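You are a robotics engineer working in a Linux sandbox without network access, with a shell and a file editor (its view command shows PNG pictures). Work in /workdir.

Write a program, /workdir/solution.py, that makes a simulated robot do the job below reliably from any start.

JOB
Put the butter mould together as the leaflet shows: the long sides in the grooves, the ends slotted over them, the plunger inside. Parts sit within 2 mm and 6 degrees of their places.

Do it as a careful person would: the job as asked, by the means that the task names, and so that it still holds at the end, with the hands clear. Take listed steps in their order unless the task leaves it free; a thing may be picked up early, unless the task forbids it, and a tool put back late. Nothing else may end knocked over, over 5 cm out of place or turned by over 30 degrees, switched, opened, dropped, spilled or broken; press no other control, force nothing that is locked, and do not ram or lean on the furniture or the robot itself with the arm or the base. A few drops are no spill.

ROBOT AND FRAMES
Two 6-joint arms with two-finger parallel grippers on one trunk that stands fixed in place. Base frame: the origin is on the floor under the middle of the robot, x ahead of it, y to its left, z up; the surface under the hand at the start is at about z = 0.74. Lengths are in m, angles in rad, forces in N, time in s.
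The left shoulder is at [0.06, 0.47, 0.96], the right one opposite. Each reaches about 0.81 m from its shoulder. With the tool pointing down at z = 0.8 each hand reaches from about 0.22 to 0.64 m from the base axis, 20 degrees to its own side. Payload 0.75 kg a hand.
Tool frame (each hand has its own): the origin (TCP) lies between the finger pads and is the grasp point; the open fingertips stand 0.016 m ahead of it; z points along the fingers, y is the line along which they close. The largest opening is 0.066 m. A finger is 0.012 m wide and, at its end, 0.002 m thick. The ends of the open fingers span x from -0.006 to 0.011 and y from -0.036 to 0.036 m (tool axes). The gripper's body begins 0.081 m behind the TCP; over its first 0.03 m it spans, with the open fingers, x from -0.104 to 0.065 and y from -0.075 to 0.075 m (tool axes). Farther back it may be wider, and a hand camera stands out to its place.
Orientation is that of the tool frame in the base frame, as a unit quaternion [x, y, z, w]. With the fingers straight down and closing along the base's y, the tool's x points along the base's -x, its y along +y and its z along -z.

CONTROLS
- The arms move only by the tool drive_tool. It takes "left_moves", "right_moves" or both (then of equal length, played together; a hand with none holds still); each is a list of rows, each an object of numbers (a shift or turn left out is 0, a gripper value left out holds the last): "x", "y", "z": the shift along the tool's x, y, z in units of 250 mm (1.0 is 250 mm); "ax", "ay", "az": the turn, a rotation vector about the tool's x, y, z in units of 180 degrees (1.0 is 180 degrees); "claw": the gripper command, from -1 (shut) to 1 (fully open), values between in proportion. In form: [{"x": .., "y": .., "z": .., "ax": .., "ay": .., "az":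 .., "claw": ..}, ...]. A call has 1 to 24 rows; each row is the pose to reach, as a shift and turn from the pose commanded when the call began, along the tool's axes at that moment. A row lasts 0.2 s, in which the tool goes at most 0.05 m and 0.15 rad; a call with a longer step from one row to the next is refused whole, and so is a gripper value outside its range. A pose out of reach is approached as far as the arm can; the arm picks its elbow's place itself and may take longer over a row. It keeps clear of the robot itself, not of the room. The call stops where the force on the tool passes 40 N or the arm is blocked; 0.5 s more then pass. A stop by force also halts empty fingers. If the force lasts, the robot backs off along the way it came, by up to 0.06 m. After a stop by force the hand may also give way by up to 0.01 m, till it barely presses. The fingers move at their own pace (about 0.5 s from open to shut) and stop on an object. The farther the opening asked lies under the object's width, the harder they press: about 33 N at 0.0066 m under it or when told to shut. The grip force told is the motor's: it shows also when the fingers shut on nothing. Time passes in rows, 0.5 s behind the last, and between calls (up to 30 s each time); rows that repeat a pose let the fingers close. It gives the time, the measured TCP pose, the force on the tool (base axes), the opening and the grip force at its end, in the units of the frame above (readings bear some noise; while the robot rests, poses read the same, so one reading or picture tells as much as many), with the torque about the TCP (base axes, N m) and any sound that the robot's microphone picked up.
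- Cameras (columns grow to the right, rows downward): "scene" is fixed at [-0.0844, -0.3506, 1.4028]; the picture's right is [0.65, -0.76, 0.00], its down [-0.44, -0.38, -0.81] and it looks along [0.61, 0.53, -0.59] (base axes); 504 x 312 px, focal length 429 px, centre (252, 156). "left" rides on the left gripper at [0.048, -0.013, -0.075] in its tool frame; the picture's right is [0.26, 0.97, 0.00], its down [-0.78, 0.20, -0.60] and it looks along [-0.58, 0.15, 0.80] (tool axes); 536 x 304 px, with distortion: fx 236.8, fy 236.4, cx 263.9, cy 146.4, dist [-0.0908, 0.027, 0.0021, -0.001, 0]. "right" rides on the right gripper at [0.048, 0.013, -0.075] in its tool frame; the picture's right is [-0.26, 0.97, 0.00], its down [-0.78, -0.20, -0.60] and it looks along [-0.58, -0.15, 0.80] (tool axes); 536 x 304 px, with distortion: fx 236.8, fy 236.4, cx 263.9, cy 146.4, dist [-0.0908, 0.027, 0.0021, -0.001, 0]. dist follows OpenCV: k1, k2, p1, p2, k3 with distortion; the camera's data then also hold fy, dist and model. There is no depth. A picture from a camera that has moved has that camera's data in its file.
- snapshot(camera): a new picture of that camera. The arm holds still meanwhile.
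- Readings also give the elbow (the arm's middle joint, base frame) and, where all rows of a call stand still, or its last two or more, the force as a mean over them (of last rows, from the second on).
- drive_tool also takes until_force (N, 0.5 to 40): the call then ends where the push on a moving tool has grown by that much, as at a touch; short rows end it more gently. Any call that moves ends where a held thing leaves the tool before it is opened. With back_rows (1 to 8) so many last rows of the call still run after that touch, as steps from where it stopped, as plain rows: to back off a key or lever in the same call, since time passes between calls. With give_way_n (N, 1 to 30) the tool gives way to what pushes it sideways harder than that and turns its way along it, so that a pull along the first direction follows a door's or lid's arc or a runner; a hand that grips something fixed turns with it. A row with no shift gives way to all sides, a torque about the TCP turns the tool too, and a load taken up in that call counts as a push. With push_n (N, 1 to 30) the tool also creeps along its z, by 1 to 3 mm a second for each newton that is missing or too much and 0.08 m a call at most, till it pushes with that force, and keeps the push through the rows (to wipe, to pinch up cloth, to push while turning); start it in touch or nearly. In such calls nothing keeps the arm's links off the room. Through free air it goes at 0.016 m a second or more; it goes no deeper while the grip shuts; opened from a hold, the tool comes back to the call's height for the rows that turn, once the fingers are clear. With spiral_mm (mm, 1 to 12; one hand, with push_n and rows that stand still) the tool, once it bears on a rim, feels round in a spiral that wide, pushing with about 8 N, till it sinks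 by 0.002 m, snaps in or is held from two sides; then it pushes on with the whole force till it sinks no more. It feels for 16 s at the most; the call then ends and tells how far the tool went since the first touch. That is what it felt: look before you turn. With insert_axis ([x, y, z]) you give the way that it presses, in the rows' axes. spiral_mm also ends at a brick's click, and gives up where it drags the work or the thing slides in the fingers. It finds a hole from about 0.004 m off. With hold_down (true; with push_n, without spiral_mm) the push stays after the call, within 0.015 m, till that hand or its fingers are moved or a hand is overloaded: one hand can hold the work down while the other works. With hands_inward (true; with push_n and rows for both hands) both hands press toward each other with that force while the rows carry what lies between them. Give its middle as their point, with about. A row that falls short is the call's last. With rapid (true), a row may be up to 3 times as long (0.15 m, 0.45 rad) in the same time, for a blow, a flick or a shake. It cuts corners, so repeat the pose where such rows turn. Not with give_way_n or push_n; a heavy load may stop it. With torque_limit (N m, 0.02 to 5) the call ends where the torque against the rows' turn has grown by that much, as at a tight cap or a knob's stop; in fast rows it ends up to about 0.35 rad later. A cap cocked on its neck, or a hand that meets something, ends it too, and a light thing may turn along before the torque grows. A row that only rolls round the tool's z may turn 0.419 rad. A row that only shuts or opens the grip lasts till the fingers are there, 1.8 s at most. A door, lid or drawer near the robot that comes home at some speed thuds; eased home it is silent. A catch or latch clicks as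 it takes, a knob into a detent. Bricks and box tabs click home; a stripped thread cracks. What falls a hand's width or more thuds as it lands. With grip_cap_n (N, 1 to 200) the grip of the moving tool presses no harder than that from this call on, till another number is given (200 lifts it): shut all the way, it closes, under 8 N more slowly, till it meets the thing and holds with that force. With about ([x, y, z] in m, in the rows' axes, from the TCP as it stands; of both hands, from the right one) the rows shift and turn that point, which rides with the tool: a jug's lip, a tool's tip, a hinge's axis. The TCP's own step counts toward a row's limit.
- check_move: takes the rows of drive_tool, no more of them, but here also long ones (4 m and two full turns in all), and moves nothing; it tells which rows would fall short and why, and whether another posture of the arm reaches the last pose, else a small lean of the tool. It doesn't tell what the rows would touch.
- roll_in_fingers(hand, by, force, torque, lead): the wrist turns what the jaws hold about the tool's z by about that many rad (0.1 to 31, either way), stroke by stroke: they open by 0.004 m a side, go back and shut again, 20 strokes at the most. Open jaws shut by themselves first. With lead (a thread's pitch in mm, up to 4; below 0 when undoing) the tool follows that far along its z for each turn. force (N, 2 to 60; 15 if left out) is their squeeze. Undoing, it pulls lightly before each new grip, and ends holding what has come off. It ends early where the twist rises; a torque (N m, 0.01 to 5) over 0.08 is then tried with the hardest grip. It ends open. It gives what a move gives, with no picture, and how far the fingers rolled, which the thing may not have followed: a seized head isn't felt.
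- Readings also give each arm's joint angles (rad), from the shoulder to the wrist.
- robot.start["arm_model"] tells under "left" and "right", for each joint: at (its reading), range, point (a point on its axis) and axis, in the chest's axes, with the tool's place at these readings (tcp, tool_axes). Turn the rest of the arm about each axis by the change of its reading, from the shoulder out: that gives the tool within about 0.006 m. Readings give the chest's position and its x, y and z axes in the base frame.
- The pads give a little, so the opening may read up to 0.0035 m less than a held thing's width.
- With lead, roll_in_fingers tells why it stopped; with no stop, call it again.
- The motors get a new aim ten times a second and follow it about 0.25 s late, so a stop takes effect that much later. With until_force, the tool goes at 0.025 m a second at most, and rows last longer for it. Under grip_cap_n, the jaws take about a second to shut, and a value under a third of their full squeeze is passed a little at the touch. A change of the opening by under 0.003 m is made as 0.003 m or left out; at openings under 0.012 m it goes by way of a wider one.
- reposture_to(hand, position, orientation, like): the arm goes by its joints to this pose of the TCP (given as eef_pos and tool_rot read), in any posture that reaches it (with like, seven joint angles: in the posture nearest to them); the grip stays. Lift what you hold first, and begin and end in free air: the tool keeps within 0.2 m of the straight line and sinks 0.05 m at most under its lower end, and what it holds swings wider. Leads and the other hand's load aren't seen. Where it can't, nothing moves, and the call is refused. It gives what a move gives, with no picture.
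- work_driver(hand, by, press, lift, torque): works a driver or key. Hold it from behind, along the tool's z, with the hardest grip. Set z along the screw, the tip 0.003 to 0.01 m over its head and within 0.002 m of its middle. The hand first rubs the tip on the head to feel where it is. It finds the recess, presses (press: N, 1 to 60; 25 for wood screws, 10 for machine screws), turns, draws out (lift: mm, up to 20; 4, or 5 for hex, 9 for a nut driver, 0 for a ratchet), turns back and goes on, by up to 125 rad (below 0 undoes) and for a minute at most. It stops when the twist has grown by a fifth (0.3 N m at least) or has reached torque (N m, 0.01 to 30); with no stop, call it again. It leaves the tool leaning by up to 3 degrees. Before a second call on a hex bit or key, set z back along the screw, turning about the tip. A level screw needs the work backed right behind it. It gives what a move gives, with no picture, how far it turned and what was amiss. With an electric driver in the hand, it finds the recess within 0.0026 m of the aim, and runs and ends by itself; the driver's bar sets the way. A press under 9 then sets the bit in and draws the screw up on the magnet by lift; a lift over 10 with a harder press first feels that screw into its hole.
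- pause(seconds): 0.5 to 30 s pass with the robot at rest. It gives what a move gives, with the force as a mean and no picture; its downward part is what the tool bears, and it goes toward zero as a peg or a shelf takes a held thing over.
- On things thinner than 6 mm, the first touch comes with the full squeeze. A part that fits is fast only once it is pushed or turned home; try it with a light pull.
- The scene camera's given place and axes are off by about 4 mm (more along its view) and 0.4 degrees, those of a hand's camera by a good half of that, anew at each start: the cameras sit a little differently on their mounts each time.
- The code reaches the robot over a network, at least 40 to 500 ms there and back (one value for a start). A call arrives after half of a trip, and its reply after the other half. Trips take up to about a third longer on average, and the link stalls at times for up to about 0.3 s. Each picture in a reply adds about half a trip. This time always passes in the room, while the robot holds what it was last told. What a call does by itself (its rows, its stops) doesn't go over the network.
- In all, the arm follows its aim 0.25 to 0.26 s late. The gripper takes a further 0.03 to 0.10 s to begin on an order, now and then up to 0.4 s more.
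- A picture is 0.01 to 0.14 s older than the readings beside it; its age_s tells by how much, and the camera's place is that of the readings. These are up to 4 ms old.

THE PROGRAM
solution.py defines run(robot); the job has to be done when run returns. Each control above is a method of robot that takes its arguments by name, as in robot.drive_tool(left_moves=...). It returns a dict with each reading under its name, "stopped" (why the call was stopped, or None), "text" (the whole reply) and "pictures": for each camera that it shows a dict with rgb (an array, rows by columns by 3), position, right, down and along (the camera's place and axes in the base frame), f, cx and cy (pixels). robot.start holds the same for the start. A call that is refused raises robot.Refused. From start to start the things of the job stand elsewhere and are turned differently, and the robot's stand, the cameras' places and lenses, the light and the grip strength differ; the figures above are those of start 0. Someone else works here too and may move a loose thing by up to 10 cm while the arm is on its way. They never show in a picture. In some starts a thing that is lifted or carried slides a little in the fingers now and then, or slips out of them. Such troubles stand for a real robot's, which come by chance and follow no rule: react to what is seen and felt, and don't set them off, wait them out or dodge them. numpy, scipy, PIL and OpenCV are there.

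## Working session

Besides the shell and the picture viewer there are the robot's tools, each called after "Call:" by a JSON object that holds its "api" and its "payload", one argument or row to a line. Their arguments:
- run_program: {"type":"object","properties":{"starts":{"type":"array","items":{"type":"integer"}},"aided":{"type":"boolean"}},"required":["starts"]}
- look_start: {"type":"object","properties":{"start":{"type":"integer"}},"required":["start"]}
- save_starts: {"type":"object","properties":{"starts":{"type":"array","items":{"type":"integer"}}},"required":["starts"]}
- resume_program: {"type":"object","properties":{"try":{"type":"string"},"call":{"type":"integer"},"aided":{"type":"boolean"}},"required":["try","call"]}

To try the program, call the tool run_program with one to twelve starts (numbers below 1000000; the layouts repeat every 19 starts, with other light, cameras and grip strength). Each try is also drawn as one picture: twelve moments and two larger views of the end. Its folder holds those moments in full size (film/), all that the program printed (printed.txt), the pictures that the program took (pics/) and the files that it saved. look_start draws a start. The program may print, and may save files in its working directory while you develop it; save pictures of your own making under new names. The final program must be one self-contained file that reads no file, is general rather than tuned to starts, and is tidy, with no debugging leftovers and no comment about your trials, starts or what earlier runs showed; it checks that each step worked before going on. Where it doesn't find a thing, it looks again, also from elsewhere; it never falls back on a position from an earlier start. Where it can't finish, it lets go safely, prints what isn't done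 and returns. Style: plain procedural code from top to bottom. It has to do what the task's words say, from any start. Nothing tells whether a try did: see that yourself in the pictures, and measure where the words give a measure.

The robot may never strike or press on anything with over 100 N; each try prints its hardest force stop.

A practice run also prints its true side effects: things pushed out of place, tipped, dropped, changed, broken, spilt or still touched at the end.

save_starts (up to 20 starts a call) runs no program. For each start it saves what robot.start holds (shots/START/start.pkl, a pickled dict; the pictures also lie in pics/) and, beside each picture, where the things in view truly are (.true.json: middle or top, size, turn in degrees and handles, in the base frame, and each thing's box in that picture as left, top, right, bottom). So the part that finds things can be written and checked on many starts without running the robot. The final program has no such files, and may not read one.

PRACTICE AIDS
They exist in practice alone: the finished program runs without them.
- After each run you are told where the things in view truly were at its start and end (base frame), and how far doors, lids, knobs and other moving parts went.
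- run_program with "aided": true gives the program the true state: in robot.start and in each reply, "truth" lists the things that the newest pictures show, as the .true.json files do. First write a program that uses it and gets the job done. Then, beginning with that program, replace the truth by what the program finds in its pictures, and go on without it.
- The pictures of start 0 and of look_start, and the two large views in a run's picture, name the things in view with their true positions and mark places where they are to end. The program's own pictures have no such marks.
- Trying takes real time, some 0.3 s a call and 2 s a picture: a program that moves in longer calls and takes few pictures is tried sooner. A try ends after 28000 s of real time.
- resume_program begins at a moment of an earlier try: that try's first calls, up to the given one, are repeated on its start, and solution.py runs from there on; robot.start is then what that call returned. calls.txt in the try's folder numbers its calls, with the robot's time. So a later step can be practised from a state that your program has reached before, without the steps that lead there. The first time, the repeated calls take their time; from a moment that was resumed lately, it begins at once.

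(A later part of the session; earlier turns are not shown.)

```bash
cd /workdir; cat src/p2.py
```

```text
# ---------------------------------------------------------------- pictures

def camera_pose(picture):
    pose = shift(*picture["position"])
    pose[:3, :3] = Rotation.from_matrix(np.array([picture[k] for k in ("right", "down", "along")]).T).as_matrix()
    return pose


def make_view(picture):
    """The picture without distortion, with its colours sorted into table, wood and draining block."""
    rgb = np.asarray(picture["rgb"], np.float32)
    focal, centre = picture["f"], np.array([picture["cx"], picture["cy"]]) - 0.5
    valid = np.ones(rgb.shape[:2], np.float32)
    if "dist" in picture:
        pad = np.array([32, 16])
        old = np.array([[focal, 0, centre[0]], [0, picture["fy"], centre[1]], [0, 0, 1]])
        centre = centre + pad
        new = np.array([[focal, 0, centre[0]], [0, focal, centre[1]], [0, 0, 1]])
        size = (rgb.shape[1] + 2 * int(pad[0]), rgb.shape[0] + 2 * int(pad[1]))
        maps = cv2.initUndistortRectifyMap(old, np.array(picture["dist"], float), None, new, size, cv2.CV_32FC1)
        rgb = np.clip(cv2.remap(rgb, *maps, cv2.INTER_CUBIC, borderMode=cv2.BORDER_REPLICATE), 0, 255)
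        valid = cv2.remap(valid, *maps, cv2.INTER_NEAREST)
    smooth = cv2.GaussianBlur(rgb, (0, 0), 0.8) + 4
    red, green, blue = smooth.transpose(2, 0, 1)
    greenish = (green > 1.02 * red) & (green > 1.1 * blue) & (green > 50)
    table = np.median(smooth[greenish], axis=0) if greenish.sum() > 300 else np.array([112.0, 126.0, 98.0])
    level = np.log(smooth / table).astype(np.float32)
    light, warm, yellow = level.mean(2), level[..., 0] - level[..., 1], level[..., 1] - level[..., 2]
    block = (warm > 0.38) & (warm - 0.6 * yellow > 0.42) & (light < -0.25)
    soft = np.log((cv2.GaussianBlur(rgb, (0, 0), 0.6) + 20) / (table + 16))
    return {"focal": focal, "centre": centre, "valid": valid > 0, "light": light,
            "table": (abs(warm) < 0.11) & (yellow > -0.13) & (light > -1.0),
            "wood": (warm > 0.2) & (yellow > 0.03) & (light > -1.3) & ~block,
            "block": block,
            "linear": ((cv2.GaussianBlur(rgb, (0, 0), 0.5) / table) ** 2.2).astype(np.float32),
            "tones": np.dstack([soft.mean(2), 2.5 * (soft[..., 0] - soft[..., 1]),
                                soft[..., 1] - soft[..., 2]]).astype(np.float32)}


def project(view, points):
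    return view["focal"] * points[..., :2] / np.maximum(points[..., 2:], 4 * MM) + view["centre"]


def rays_of(view, pixels):
    return np.c_[(pixels - view["centre"]) / view["focal"], np.ones(len(pixels))]


def grow(mask, pixels):
    kernel = cv2.getStructuringElement(cv2.MORPH_ELLIPSE, (2 * pixels + 1,) * 2)
    return cv2.dilate(mask.astype(np.uint8), kernel) > 0


def fill_hull(canvas, pixels, value):
    hull = cv2.convexHull(np.round(np.clip(pixels, -4000, 4000) * 8).astype(np.int32))
    cv2.fillConvexPoly(canvas, hull, int(value), shift=3)


def draw_fingers(view, tool, opening, hulls=FINGER):
    """Where the fingers are in the picture; tool is in the camera's frame."""
    canvas = np.zeros(view["valid"].shape, np.uint8)
    for hull in hulls:
        for side in (1, -1):
            fill_hull(canvas, project(view, carry(tool, (hull + [0, opening / 2, 0]) * [1, side, 1])), 1)
    return canvas > 0


def hide_fingers(view, tool, opening):
    plain = (view["wood"] & (view["light"] > -0.9)) | (view["table"] & (view["light"] > -0.5))
    fingers = grow(draw_fingers(view, tool, opening), 4) & ~plain
    view["valid"] = view["valid"] & ~grow(cv2.morphologyEx(fingers.astype(np.uint8), cv2.MORPH_OPEN, None), 1)


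def find_camera_offset(view, mount, opening):
    """How far the camera sits off its given place, across its view, from where the fingertips show."""
    dark = cv2.GaussianBlur(np.clip((-0.75 - view["light"]) * 4, -1, 1), (0, 0), 0.7)
    tips = np.arange(dark.shape[0])[:, None] < 0.62 * dark.shape[0]
    near = grow(draw_fingers(view, inv(mount), opening, FINGER[:1]), 25) & tips & view["valid"]

    def misfit(offset):
        mask = draw_fingers(view, inv(mount @ shift(*offset)), opening, FINGER[:2])
        rim = near & grow(~mask, 7)
        return 3 * (norm(offset) / MM) ** 2 + dark[rim & grow(mask, 7) & ~mask].sum() - dark[rim & mask].sum()

    best = np.zeros(2)
    for step, count in ((MM, 6), (0.25 * MM, 3)):
        best = min((best + step * (np.array(cell) - count) for cell in np.ndindex((2 * count + 1,) * 2)), key=misfit)
    return best


def draw_shape(view, shape, pose):
    """The shape's stuff in each pixel; pose is in the camera's frame."""
    canvas = np.zeros(view["valid"].shape, np.uint8)
    for i in np.argsort(shape["stuff"] != BLOCK, kind="stable"):
        points = carry(pose, corners(shape["boxes"][i]))
        if points[:, 2].min() > 10 * MM:
            fill_hull(canvas, project(view, points), shape["stuff"][i])
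    return canvas


def cast(rays, bodies):
    """Depth, stuff and face of what each ray of the camera meets first among the (shape, pose) bodies."""
    depth, stuff, face = np.full(len(rays), 9.0), np.full(len(rays), TABLE), np.zeros(len(rays), int)
    rows = np.arange(len(rays))
    for number, (shape, pose) in enumerate(bodies):
        way = rays @ pose[:3, :3]
        way[abs(way) < 1e-9] = 1e-9
        steps = (shape["boxes"] - inv(pose)[:3, 3])[:, :, None] / way
        enter, leave = np.minimum(steps[:, 0], steps[:, 1]), np.maximum(steps[:, 0], steps[:, 1]).min(2)
        reach = enter.max(2)
        reach[(reach > leave) | (reach < 0)] = 9.0
        first = reach.argmin(0)
        closer = reach[first, rows] < depth
        depth[closer] = reach[first, rows][closer]
        stuff[closer] = shape["stuff"][first][closer]
        face[closer] = 1 + 3 * number + enter[first, rows].argmax(1)[closer]
    return depth, stuff, face


# ---------------------------------------------------------------- fitting a shape's edges

# How light, warmth and yellowness change across an edge from one stuff to another.
TONES = {TABLE: np.array([0, 0, 0]), WOOD: np.array([0, 1, 0.2]), BLOCK: np.array([-0.8, 1.1, 0]),
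         GROOVE: np.array([-1.2, 0.7, -0.2])}


def edge_normals(view, points, tangents):
    along = project(view, points + 0.1 * MM * tangents) - project(view, points)
    length = norm(along, axis=1)
    return along[:, ::-1] * [1, -1] / (length[:, None] + 1e-12), length * 20


def visible_edges(view, shape, pose, others):
    """The edge points that show, the change of tone expected across each (0 if unknown) and their weights."""
    points = carry(pose, shape["points"])
    pixels = project(view, points)
    height, width = view["valid"].shape
    chosen = np.flatnonzero((points[:, 2] > 0.02) & (pixels > 1).all(1) & (pixels < [width - 2, height - 2]).all(1))
    column, row = np.round(pixels[chosen]).astype(int).T
    chosen = chosen[~grow(~view["valid"], 2)[row, column]]
    bodies = [(shape, pose)] + others
    chosen = chosen[cast(rays_of(view, pixels[chosen]), bodies)[0] > points[chosen, 2] - 0.7 * MM]
    normals, spacing = edge_normals(view, points[chosen], shape["tangents"][chosen] @ pose[:3, :3].T)
    beside = [cast(rays_of(view, pixels[chosen] + step * normals), bodies) for step in (-3, -0.4, 0.4, 3)]
    stuff, face = np.array([hit[1] for hit in beside]), np.array([hit[2] for hit in beside])
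    tones = np.array([TONES[k] for k in range(4)])
    change = tones[stuff[2]] - tones[stuff[1]]
    change /= norm(change, axis=1, keepdims=True) + 1e-9
    outline = stuff[1] != stuff[2]
    crowded = (stuff[0] != stuff[1]) | (stuff[2] != stuff[3])
    crowded |= ~outline & ((face[0] != face[1]) | (face[2] != face[3]))
    weights = np.minimum(spacing / 3, 1) * np.where(outline, 1, 0.5) * np.where(crowded, 0.15, 1)
    weights *= np.where((stuff[1] == WOOD) | (stuff[2] == WOOD), 1, 0.4)
    return chosen, change, weights


def match_edges(view, pixels, normals, change, reach):
    """How far along its normal each edge point finds an edge in the picture, and how clear that edge is."""
    steps = np.arange(-reach - 3.5, reach + 3.6, 0.5)
    line = pixels[:, None] + steps[:, None] * normals[:, None]
    sideways = normals[:, None, ::-1] * [1, -1]

    def profile(image):
        spots = [(line + k * sideways).astype(np.float32) for k in (-1, 0, 1)]
        return sum(cv2.remap(image, s[..., 0], s[..., 1], cv2.INTER_LINEAR, borderMode=cv2.BORDER_REPLICATE)
                   for s in spots) / 3

    tones = profile(view["tones"])
    slope = np.roll(tones, -2, 1) - np.roll(tones, 2, 1)
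    signed = (slope * change[:, None]).sum(2)
    strength = np.where(change.any(1)[:, None], signed, norm(slope, axis=2))
    strength[profile((~view["valid"]).astype(np.float32)) > 0] = 0
    peaks = (strength >= np.roll(strength, 1, 1)) & (strength > np.roll(strength, -1, 1)) & (abs(steps) <= reach)
    merit = peaks * np.clip(strength, 0, 0.35) * np.exp(-0.5 * (steps / (0.7 * reach)) ** 2)
    rows, best = np.arange(len(pixels)), np.clip(merit.argmax(1), 7, len(steps) - 8)
    # The place itself comes from linear light, in which blur doesn't shift an edge.
    window = best[:, None] + np.arange(-4, 5)
    colours = profile(view["linear"])[rows[:, None], window]
    rise = np.maximum((np.diff(colours, axis=1) * (colours[:, -1:] - colours[:, :1])).sum(2), 0) + 1e-12
    offset = (rise * (steps[window[:, 1:]] - 0.25)).sum(1) / rise.sum(1)
    return offset, np.clip((strength[rows, best] - 0.04) / 0.1, 0, 1) * (merit.max(1) > 0)


def fit_edges(view, shape, guess, spread, others, reaches=(10, 10, 7, 5, 4, 3, 2.5), start=None):
    """Fits the shape's pose in the camera's frame. spread is the guess's covariance, in the shape's own axes."""
    pose, prior = guess if start is None else start, inv(spread)
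    for step, reach in enumerate(reaches):
        if step % 2 == 0:
            chosen, change, weights = visible_edges(view, shape, pose, others)
            if weights.sum() < 5:
                return {"pose": guess, "support": 0.0, "match": 0.0, "spread": spread}
        local = shape["points"][chosen]
        pixels = project(view, carry(pose, local))
        normals, _ = edge_normals(view, carry(pose, local), shape["tangents"][chosen] @ pose[:3, :3].T)
        offset, clear = match_edges(view, pixels, normals, change, reach)
        found = pixels + offset[:, None] * normals
        for _ in range(3):
            points = carry(pose, local)
            error = ((project(view, points) - found) * normals).sum(1)
            pull = np.c_[normals, -(normals * points[:, :2]).sum(1) / points[:, 2]] * view["focal"] / points[:, 2:]
            pull = pull @ pose[:3, :3]
            jacobian = np.c_[pull, np.cross(local, pull)]
            trust = weights * clear / (1 + (error / (0.22 * reach)) ** 2)
            information = jacobian.T @ (jacobian * trust[:, None]) + prior
            gradient = jacobian.T @ (trust * error) + prior @ to_vector(inv(guess) @ pose)
            pose = pose @ from_vector(-np.linalg.solve(information, gradient))
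    agrees = weights * (clear > 0.3) * (abs(error) < np.maximum(1, 0.45 * MM * view["focal"] / points[:, 2]))
    outline = weights * np.where(change.any(1), 1, 0.3)
    return {"pose": pose, "support": agrees.sum(), "spread": inv(information),
            "match": (outline * (agrees > 0)).sum() / outline.sum()}


# ---------------------------------------------------------------- finding a shape by its colours

def colour_evidence(view, others):
    """Per stuff, how much each pixel speaks for it. What the other bodies cover tells nothing."""
    usable = view["valid"].copy()
    for shape, pose in others:
        usable &= draw_shape(view, shape, pose) == TABLE
    table, wood, block = (view[k] * usable.astype(np.float32) for k in ("table", "wood", "block"))
    pale = usable * (view["light"] > 0.1) * (1 - wood) * (1 - table)
    dark = usable * (view["light"] < -0.6) * (1 - table)
    return {TABLE: 0.6 * table - wood - block, WOOD: wood - table - pale - 0.4 * block,
            BLOCK: block + 0.3 * (dark - block) - table - pale - 0.4 * wood, GROOVE: dark - table - pale}


def slide_shape(view, evidence, shape, pose, reach):
    """Slides the shape's outline over the picture; gives the best score (1 at most) and its shift in pixels."""
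    drawn = draw_shape(view, shape, pose)
    if not drawn.any():
        return -1.0, np.zeros(2)
    border = int(np.clip(7 * MM * view["focal"] / pose[2, 3], 2, 9))
    x, y, width, height = cv2.boundingRect(drawn)
    x, y = x - border, y - border
    width, height = width + 2 * border, height + 2 * border
    drawn = np.pad(drawn, border)[y + border:y + border + height, x + border:x + border + width]
    total, pad = 0, reach + border
    for stuff, image in evidence.items():
        stencil = (grow(drawn, border) & (drawn == TABLE) if stuff == TABLE else drawn == stuff).astype(np.float32)
        if stencil.any():
            area = np.pad(image.astype(np.float32), pad)[y + border:, x + border:]
            total = total + cv2.matchTemplate(area[:height + 2 * reach, :width + 2 * reach], stencil, cv2.TM_CCORR)
    _, best, _, place = cv2.minMaxLoc(total)
    return best / (0.6 * grow(drawn, border).sum() + 0.4 * np.count_nonzero(drawn)), np.array(place) - reach


def drop_to_height(view, camera, pixels, height):
    rays = rays_of(view, np.atleast_2d(pixels)) @ camera[:3, :3].T
    return camera[:3, 3] + rays * ((height - camera[2, 3]) / np.minimum(rays[:, 2], -0.05))[:, None]


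def search_near(view, camera, evidence, shape, seed, yaws, reach):
    """The best (score, pose) of the shape, resting like seed and turned by one of the yaws, near the seed."""
    middle = (shape["boxes"][:, 0].min(0) + shape["boxes"][:, 1].max(0)) / 2
    best = (-1.0, seed)
    for yaw in yaws:
        pose = shift(*seed[:3, 3]) @ turn("z", yaw) @ shift(*-seed[:3, 3]) @ seed
        score, moved = slide_shape(view, evidence, shape, inv(camera) @ pose, reach)
        if score > best[0]:
            point = carry(pose, middle)
            pixel = project(view, carry(inv(camera), point)) + moved
            best = (score, shift(*drop_to_height(view, camera, pixel, point[2])[0] - point) @ pose)
    return best


def search_table(view, camera, shape, others, rest=np.eye(4)):
    """Likely poses of the shape anywhere on the table, the best first. rest is how it lies there."""
    evidence = colour_evidence(view, others)
    things = (evidence[WOOD] > 0.5) | (evidence[BLOCK] > 0.5)
    things = cv2.morphologyEx(things.astype(np.uint8), cv2.MORPH_OPEN, np.ones((2, 2)))
    rows, columns = np.nonzero(things & grow(view["table"], 6))
    spots = drop_to_height(view, camera, np.c_[columns, rows], TABLE_Z + 0.02)[:, :2]
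    spots = spots[(spots > [0.18, -0.6]).all(1) & (spots < [0.85, 0.9]).all(1)]
    seeds = []
    while len(spots) > 15 and len(seeds) < 24:
        sample = spots[::len(spots) // 200 + 1]
        near = norm(sample[:, None] - spots, axis=2) < 0.06
        seeds.append(spots[near[near.sum(1).argmax()]].mean(0))
        spots = spots[norm(spots - seeds[-1], axis=1) > 0.07]
    found = []
    for x, y in seeds:
        seed = on_table(x, y, 0) @ rest
        scale = view["focal"] / norm(seed[:3, 3] - camera[:3, 3])
        found.append(search_near(view, camera, evidence, shape, seed, np.arange(0, 180, 15) * DEG,
                                 int(0.06 * scale) + 2) + (scale,))
    found = sorted(found, key=lambda item: -item[0])[:4]
    found = [search_near(view, camera, evidence, shape, pose, np.arange(-12, 13, 4) * DEG, int(0.015 * scale) + 2)
             for _, pose, scale in found]
    return sorted(found, key=lambda item: -item[0])
```

```bash
cd /workdir; cat src/p3.py
```

```text
# ---------------------------------------------------------------- the arms

SHOULDER = {"left": np.array([0.06, 0.47, 0.96]), "right": np.array([0.06, -0.47, 0.96])}
UPPER_ARM, FOREARM, HAND = 0.30594, 0.3, 0.2
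REACH, WIDEST = 0.59, 66 * MM
TRAVEL_Z = 0.95

# What an arm's readings are off by: each joint's fixed offset, each joint's play (which changes with the posture),
# and the camera's mount. The last six belong to the thing that the arm is measuring itself against.
OFFSET, PLAY, MOUNT, ANCHOR = (slice(i, i + 6) for i in (0, 6, 12, 18))
PLAY_SPREAD = np.array([4, 4, 4, 5, 5, 5]) * 0.001


def tool_at(hand, joints):
    return (shift(*SHOULDER[hand]) @ turn("z", joints[0]) @ turn("y", joints[1]) @ shift(z=UPPER_ARM)
            @ turn("y", joints[2]) @ shift(z=FOREARM) @ turn("z", joints[3]) @ turn("y", joints[4])
            @ turn("z", joints[5]) @ shift(z=HAND))


def wrist_of(hand, tool):
    return tool[:3, 3] - HAND * tool[:3, 2] - SHOULDER[hand]


def joints_for(hand, tool, reach=0.605):
    """The joint angles for a tool pose; one that is too far out is drawn in level."""
    x, y, z = wrist_of(hand, tool)
    out = min(np.hypot(x, y), np.sqrt(reach ** 2 - z ** 2))
    elbow = np.arccos((out ** 2 + z ** 2 - UPPER_ARM ** 2 - FOREARM ** 2) / (2 * UPPER_ARM * FOREARM))
    shoulder = np.arctan2(out, z) - np.arctan2(FOREARM * np.sin(elbow), UPPER_ARM + FOREARM * np.cos(elbow))
    waist = np.arctan2(y, x)
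    rest = inv(turn("z", waist) @ turn("y", shoulder + elbow)) @ tool
    return np.r_[waist, shoulder, elbow, Rotation.from_matrix(rest[:3, :3]).as_euler("ZYZ")]


def read_tool(reply, hand):
    tool = shift(*reply[hand + "_eef_pos"])
    tool[:3, :3] = Rotation.from_quat(reply[hand + "_tool_rot"]).as_matrix()
    return tool


def make_arm(robot, hand):
    picture, tool = robot.start["pictures"][hand], read_tool(robot.start, hand)
    joints, opening = joints_for(hand, tool), robot.start[hand + "_grip_width"]
    mount, errors = inv(tool) @ camera_pose(picture), np.zeros(24)
    errors[MOUNT][:2] = find_camera_offset(make_view(picture), mount, opening)
    spread = spread_of([2.5 * DEG] * 6, PLAY_SPREAD, [0.8 * MM, 0.8 * MM, 2 * MM], [0.25 * DEG] * 3, [1] * 6)
    return {"robot": robot, "hand": hand, "mount": mount, "opening": opening, "joints": joints, "goal": joints,
            "aim": joints, "side": np.zeros(6), "trim": np.zeros(6),
            "errors": errors, "spread": spread, "anchor": None, "seen_at": joints}


def play_kept(arm, joints):
    """How much of the play in the last picture is still there at these joint angles."""
    return np.exp(-norm(joints - arm["seen_at"]) / 0.6)


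def reading_error(arm, joints):
    return arm["errors"][OFFSET] + play_kept(arm, joints) * arm["errors"][PLAY]


def true_tool(arm, which="joints"):
    """Where the tool truly is or, for "goal", where it was last sent."""
    return tool_at(arm["hand"], arm[which] + reading_error(arm, arm[which]))


def true_mount(arm):
    return arm["mount"] @ from_vector(arm["errors"][MOUNT])


def true_camera(arm):
    return true_tool(arm) @ true_mount(arm)


def goal_for(arm, tool):
    """What the joints have to read for the tool to truly be at this pose."""
    joints = joints_for(arm["hand"], tool, REACH + 3 * MM)
    return joints - reading_error(arm, joints - reading_error(arm, joints))


def trailing(arm, joints):
    """By how much the command has to lead the joints: gravity's sag, and friction against the last motion."""
    out = norm(wrist_of(arm["hand"], tool_at(arm["hand"], joints))[:2])
    sag = np.array([0, -43 * out, -9, 0, 0, 0])
    friction = np.array([4, 25 * out, 7, 2.5, 2.5, 4.5])
    return 0.001 * (sag + friction * arm["side"]) + arm["trim"]


def take_readings(arm, reply):
    arm["joints"] = joints_for(arm["hand"], read_tool(reply, arm["hand"]))
    arm["opening"] = reply[arm["hand"] + "_grip_width"]
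    if reply["stopped"]:
        arm["goal"] = arm["aim"] = arm["joints"]
        raise RuntimeError(f"the {arm['hand']} arm was stopped: {reply['stopped']}")


def drive(arm, goals, opening=None):
    """Leads the joints through the goals, one row each, or more where the step is long."""
    hand, aims = arm["hand"], [arm["aim"]]
    for goal in goals:
        arm["side"] = np.where(abs(goal - arm["goal"]) > 0.0002, np.sign(goal - arm["goal"]), arm["side"])
        arm["goal"] = goal
        last, aim = aims[-1], goal + trailing(arm, goal)
        distance, angle = apart(tool_at(hand, last), tool_at(hand, aim))
        count = int(max(distance / 0.035, angle / 0.11, abs(aim - last).max() / 0.12)) + 1
        aims += list(np.linspace(last, aim, count + 1)[1:])
    grip = {} if opening is None else {"claw": float(2 * opening / WIDEST - 1)}
    for first in range(1, len(aims), 24):
        origin = inv(tool_at(hand, arm["aim"]))
        steps = [to_vector(origin @ tool_at(hand, aim)) / np.repeat([0.25, np.pi], 3) for aim in aims[first:][:24]]
        rows = [dict(zip(("x", "y", "z", "ax", "ay", "az"), step.tolist()), **grip) for step in steps]
        reply = arm["robot"].drive_tool(**{hand + "_moves": rows})
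        arm["aim"] = aims[first + len(rows) - 1]
        take_readings(arm, reply)


def straight(arm, start, end, step):
    """Goals along the straight line between two tool poses."""
    vector = to_vector(inv(start) @ end)
    count = int(max(norm(vector[:3]), 0.1 * norm(vector[3:])) / step) + 1
    return [goal_for(arm, start @ from_vector(vector * i / count)) for i in range(1, count + 1)]


def move(arm, *tools, step=15 * MM):
    """Takes the tool through these poses on straight lines."""
    poses = (true_tool(arm, "goal"),) + tools
    drive(arm, [goal for start, end in zip(poses, tools) for goal in straight(arm, start, end, step)])


def raised(tool, height):
    return shift(z=max(height - tool[2, 3], 0)) @ tool


def travel(arm, tool, opening=None):
    """Up, across over everything on the table, and down to the pose."""
    start, over = true_tool(arm, "goal"), raised(tool, TRAVEL_Z)
    up = straight(arm, start, raised(start, TRAVEL_Z), 25 * MM)
    drive(arm, up + [goal_for(arm, over)] + straight(arm, over, tool, 25 * MM), opening)


def settle(arm, tool, height=25 * MM, opening=None):
    """Comes down on the pose with every joint moving, always the same way, so that friction acts the same."""
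    goal = goal_for(arm, tool)
    run_up = goal_for(arm, shift(z=height) @ tool) - goal + np.array([20, 9, -20, 25, 15, 30]) * 0.001
    drive(arm, [goal + run_up * share for share in (1, 1, 1, 0.8, 0.6, 0.45, 0.3, 0.2, 0.1, 0)], opening)
    arm["trim"] = np.clip(arm["trim"] + 0.45 * (arm["goal"] - arm["joints"]), -0.03, 0.03)


def set_fingers(arm, opening):
    """Opens or shuts the fingers with the arm's command left as it is."""
    rows = [{"claw": float(2 * opening / WIDEST - 1)}] * 3
    take_readings(arm, arm["robot"].drive_tool(**{arm["hand"] + "_moves": rows}))


def relax(arm, lift=0.0):
    """Takes the load off a hand that presses on something, without moving it more than by the lift."""
    arm["goal"], arm["side"] = arm["joints"], np.zeros(6)
    drive(arm, [goal_for(arm, shift(z=lift) @ true_tool(arm)) if lift else arm["joints"]])


def feel_for_hole(arm):
    """Presses straight down and feels round until the held part sinks in."""
    down = (true_tool(arm)[:3, :3].T @ [0, 0, -1]).tolist()
    reply = arm["robot"].drive_tool(**{arm["hand"] + "_moves": [{}] * 3}, push_n=5, spiral_mm=4, insert_axis=down)
    take_readings(arm, dict(reply, stopped=None))
    arm["goal"] = arm["aim"] = arm["joints"]


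def renew_aim(arm):
    """Sends the arm, in free air, to where it is already aimed, so that its command is known exactly again."""
    tool = tool_at(arm["hand"], arm["aim"])
    take_readings(arm, arm["robot"].reposture_to(hand=arm["hand"], position=tool[:3, 3].tolist(),
                                                 orientation=Rotation.from_matrix(tool[:3, :3]).as_quat().tolist()))
    arm["trim"] = np.zeros(6)


def park(arm):
    """Takes the hand up and to its own side."""
    tool = shift(*SHOULDER[arm["hand"]] + [0.27, 0, 0.04]) @ HALF_TURN @ POINT_DOWN
    if apart(true_tool(arm), tool)[0] > 0.04:
        travel(arm, tool)
        renew_aim(arm)


# ---------------------------------------------------------------- what is where

def make_things():
    """Each thing's pose is given in the frame of what it is on: the table (None), another thing or a camera."""
    things = {name: {"kind": kind, "on": None, "pose": None} for name, kind in
              (("base", "base"), ("long rack", "block"), ("end rack", "block"), ("plunger", "plunger"))}
    for kind in ("long", "end"):
        for number, side in ((1, 1), (2, -1)):
            things[f"{kind} {number}"] = {"kind": kind, "on": kind + " rack",
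                                          "pose": shift(0, side * RACK_Y, RACK_FLOOR)}
    return things


def pose_of(cell, name):
    thing = cell["things"][name]
    if thing["on"] in cell["arms"]:
        return true_camera(cell["arms"][thing["on"]]) @ thing["pose"]
    return thing["pose"] if thing["on"] is None else pose_of(cell, thing["on"]) @ thing["pose"]


def things_on(cell, holder):
    return [name for name, thing in cell["things"].items() if thing["on"] == holder and thing["pose"] is not None]


def shape_of(cell, name, without=None):
    """The thing's shape together with what stands on it."""
    kind = cell["things"][name]["kind"]
    load = [cell["things"][other] for other in things_on(cell, name) if other != without]
    if kind == "base":
        filled = [np.sign(thing["pose"][1, 3]) for thing in load if thing["kind"] == "long"]
        own = base_shape([side * GROOVE_Y for side in (1, -1) if side not in filled])
    else:
        own = SHAPES[kind]
    return join((own, np.eye(4)), *[(SHAPES[thing["kind"]], thing["pose"]) for thing in load])


def bodies_around(cell, name, camera):
    """All else that is known, as (shape, pose in the camera's frame)."""
    names = [other for holder in (None, "left", "right") for other in things_on(cell, holder) if other != name]
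    return [(shape_of(cell, other, name), inv(camera) @ pose_of(cell, other)) for other in names]


# ---------------------------------------------------------------- looking

def take_view(arm):
    picture = arm["robot"].snapshot(camera=arm["hand"])["pictures"][arm["hand"]]
    arm["joints"] = joints_for(arm["hand"], camera_pose(picture) @ inv(arm["mount"]))
    kept = np.ones(24)
    kept[PLAY] = play_kept(arm, arm["joints"])
    arm["errors"] *= kept
    arm["spread"] *= np.outer(kept, kept)
    arm["spread"][PLAY, PLAY] += spread_of(PLAY_SPREAD) * (1.1 - kept[PLAY] ** 2)
    arm["seen_at"] = arm["joints"]
    view = make_view(picture)
    hide_fingers(view, inv(true_mount(arm)), arm["opening"])
    return view


def loosen(arm, name, distance, angle):
    """Lets the arm's next measurements find the thing about that far from where it was."""
    if arm["anchor"] != name:
        arm["spread"][ANCHOR], arm["spread"][:, ANCHOR], arm["anchor"] = 0, 0, name
        arm["spread"][ANCHOR, ANCHOR] = spread_of(0, 0, 0.2 * MM, 0.05 * DEG, 0.05 * DEG, 0)
    arm["spread"][ANCHOR, ANCHOR] += spread_of(distance, distance, 0, 0, 0, angle)


def expected_sight(arm, errors, pose):
    """The thing's pose in the camera's frame, given the arm's errors, and how it changes with each of them."""
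    def sight(errors):
        tool = tool_at(arm["hand"], arm["joints"] + errors[OFFSET] + errors[PLAY])
        return inv(tool @ arm["mount"] @ from_vector(errors[MOUNT])) @ pose @ from_vector(errors[ANCHOR])

    seen = sight(errors)
    return seen, np.array([to_vector(inv(seen) @ sight(errors + nudge)) for nudge in 1e-6 * np.eye(24)]).T / 1e-6


def calibrate(arm, thing, fit):
    """A Kalman update of the arm's errors and of the thing's pose from where the picture shows the thing."""
    errors = arm["errors"]
    for _ in range(3):
        seen, slope = expected_sight(arm, errors, thing["pose"])
        spread = slope @ arm["spread"] @ slope.T
        gain = arm["spread"] @ slope.T @ inv(spread)
        errors = arm["errors"] + gain @ (to_vector(inv(seen) @ fit["pose"]) + slope @ (errors - arm["errors"]))
    rest = np.eye(24) - gain @ slope
    arm["spread"] = rest @ arm["spread"] @ rest.T + gain @ fit["spread"] @ gain.T
    pose = thing["pose"] @ from_vector(errors[ANCHOR])
    thing["pose"] = pose @ shift(z=(TABLE_Z - pose[2, 3]))
    arm["errors"] = np.r_[errors[:ANCHOR.start], np.zeros(6)]


def fit_thing(cell, arm, view, name, start=None):
    guess, slope = expected_sight(arm, arm["errors"], cell["things"][name]["pose"])
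    spread = slope @ arm["spread"] @ slope.T
    fit = fit_edges(view, shape_of(cell, name), guess, spread, bodies_around(cell, name, true_camera(arm)),
                    start=start)
    off = to_vector(inv(guess) @ fit["pose"])
    fit["surprise"] = np.sqrt(off @ inv(spread) @ off)
    fit["merit"] = fit["match"] * (fit["support"] > 20 and fit["surprise"] < 5)
    return fit


def sight(cell, arm, view, name):
    """Measures a thing on the table in this view, also if it has been moved. Tells whether it was found."""
    thing = cell["things"][name]
    if arm["anchor"] != name:
        loosen(arm, name, 8 * MM, 2 * DEG)
    fit = fit_thing(cell, arm, view, name)
    if fit["merit"] < 0.87:
        camera, shape = true_camera(arm), shape_of(cell, name)
        others = bodies_around(cell, name, camera)
        before, spread = thing["pose"], arm["spread"].copy()
        near = search_near(view, camera, colour_evidence(view, others), shape, before, np.arange(-12, 13, 4) * DEG, 50)
        fit = max(fit, fit_thing(cell, arm, view, name, inv(camera) @ near[1]), key=lambda fit: fit["merit"])
        if fit["merit"] < 0.75:
            loosen(arm, name, 0.2, 1.0)
            for _, pose in [near] + search_table(view, camera, shape, others)[:2]:
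                thing["pose"] = pose if abs(wrap(yaw_of(pose) - yaw_of(before))) < np.pi / 2 else pose @ HALF_TURN
                fit = fit_thing(cell, arm, view, name)
                if fit["merit"] > 0.8:
                    break
            else:
                thing["pose"], arm["spread"] = before, spread
                return False
    calibrate(arm, thing, fit)
    return True


def measure_part(cell, arm, view, name, spread):
    """Fits one part by itself. Gives the fit, with the part's pose in the camera's frame."""
    camera = true_camera(arm)
    fit = fit_edges(view, SHAPES[cell["things"][name]["kind"]], inv(camera) @ pose_of(cell, name), spread,
                    bodies_around(cell, name, camera))
    fit["good"] = fit["match"] > 0.55 and fit["support"] > 15
    return fit


def survey(cell, names):
    """Looks for these things on the table with the scene camera. Gives the names of those not found."""
    picture = cell["robot"].snapshot(camera="scene")["pictures"]["scene"]
    view, camera, missing = make_view(picture), camera_pose(picture), []
    for name in names:
        thing, shape, others = cell["things"][name], shape_of(cell, name), bodies_around(cell, name, camera)
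        for score, pose in search_table(view, camera, shape, others)[:2]:
            fit = fit_edges(view, shape, inv(camera) @ pose, spread_of(0.01, 0.01, 0.002, 0.005, 0.005, 0.1), others,
                            (3, 3, 2.5, 2, 2))
            if score > 0.35 and fit["match"] > 0.45:
                pose = camera @ fit["pose"]
                known = 0 if thing["pose"] is None else yaw_of(thing["pose"])
                thing["pose"] = on_table(*pose[:2, 3], known + wrap(yaw_of(pose) - known, np.pi))
                break
        else:
            missing.append(name)
    return missing


def facing(arm, pose):
    """The pose, or the same turned by half, whichever has its x axis toward the arm's shoulder."""
    return pose if pose[:2, 0] @ (SHOULDER[arm["hand"]] - pose[:3, 3])[:2] > 0 else pose @ HALF_TURN


def reaches(arm, tool, rise=0.0):
    return norm(wrist_of(arm["hand"], shift(z=rise) @ tool)) < REACH


def viewpoint(arm, point, heading, distance):
    """A tool pose that shows the point clear of the fingers, from the heading's side as far as the arm allows."""
    x, y, _ = SHOULDER[arm["hand"]] - point
    for share in (1, 0.75, 0.5, 0.25, 0):
        for lean in np.arange(0, 46 - 30 * share, 5) * DEG:
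            tool = turn("z", np.arctan2(y, x) + share * wrap(heading - np.arctan2(y, x))) @ POINT_DOWN
            tool = tool @ turn("y", -lean)
            tool[:3, 3] = point - carry(tool @ arm["mount"], distance * np.array([0, -0.12, 0.99]))
            if reaches(arm, tool):
                return tool
    return tool


def look_at(cell, arm, name, distance=0.24, heading=None):
    """Takes the hand's camera over a thing and measures it; looks from elsewhere if it isn't found."""
    for swing, farther in ((0, 0), (0.7, 0.07), (-0.7, 0.07), (0, 0.12)):
        middle = pose_of(cell, name)[:3, 3] + [0, 0, 0.03]
        x, y, _ = SHOULDER[arm["hand"]] - middle
        way = np.arctan2(y, x) + swing if heading is None or farther else heading
        travel(arm, viewpoint(arm, middle, way, distance + farther))
        view = take_view(arm)
        if sight(cell, arm, view, name):
            return view
        if swing < 0:
            park(arm)
            survey(cell, [name])
    raise RuntimeError(f"the {name} wasn't found")
```

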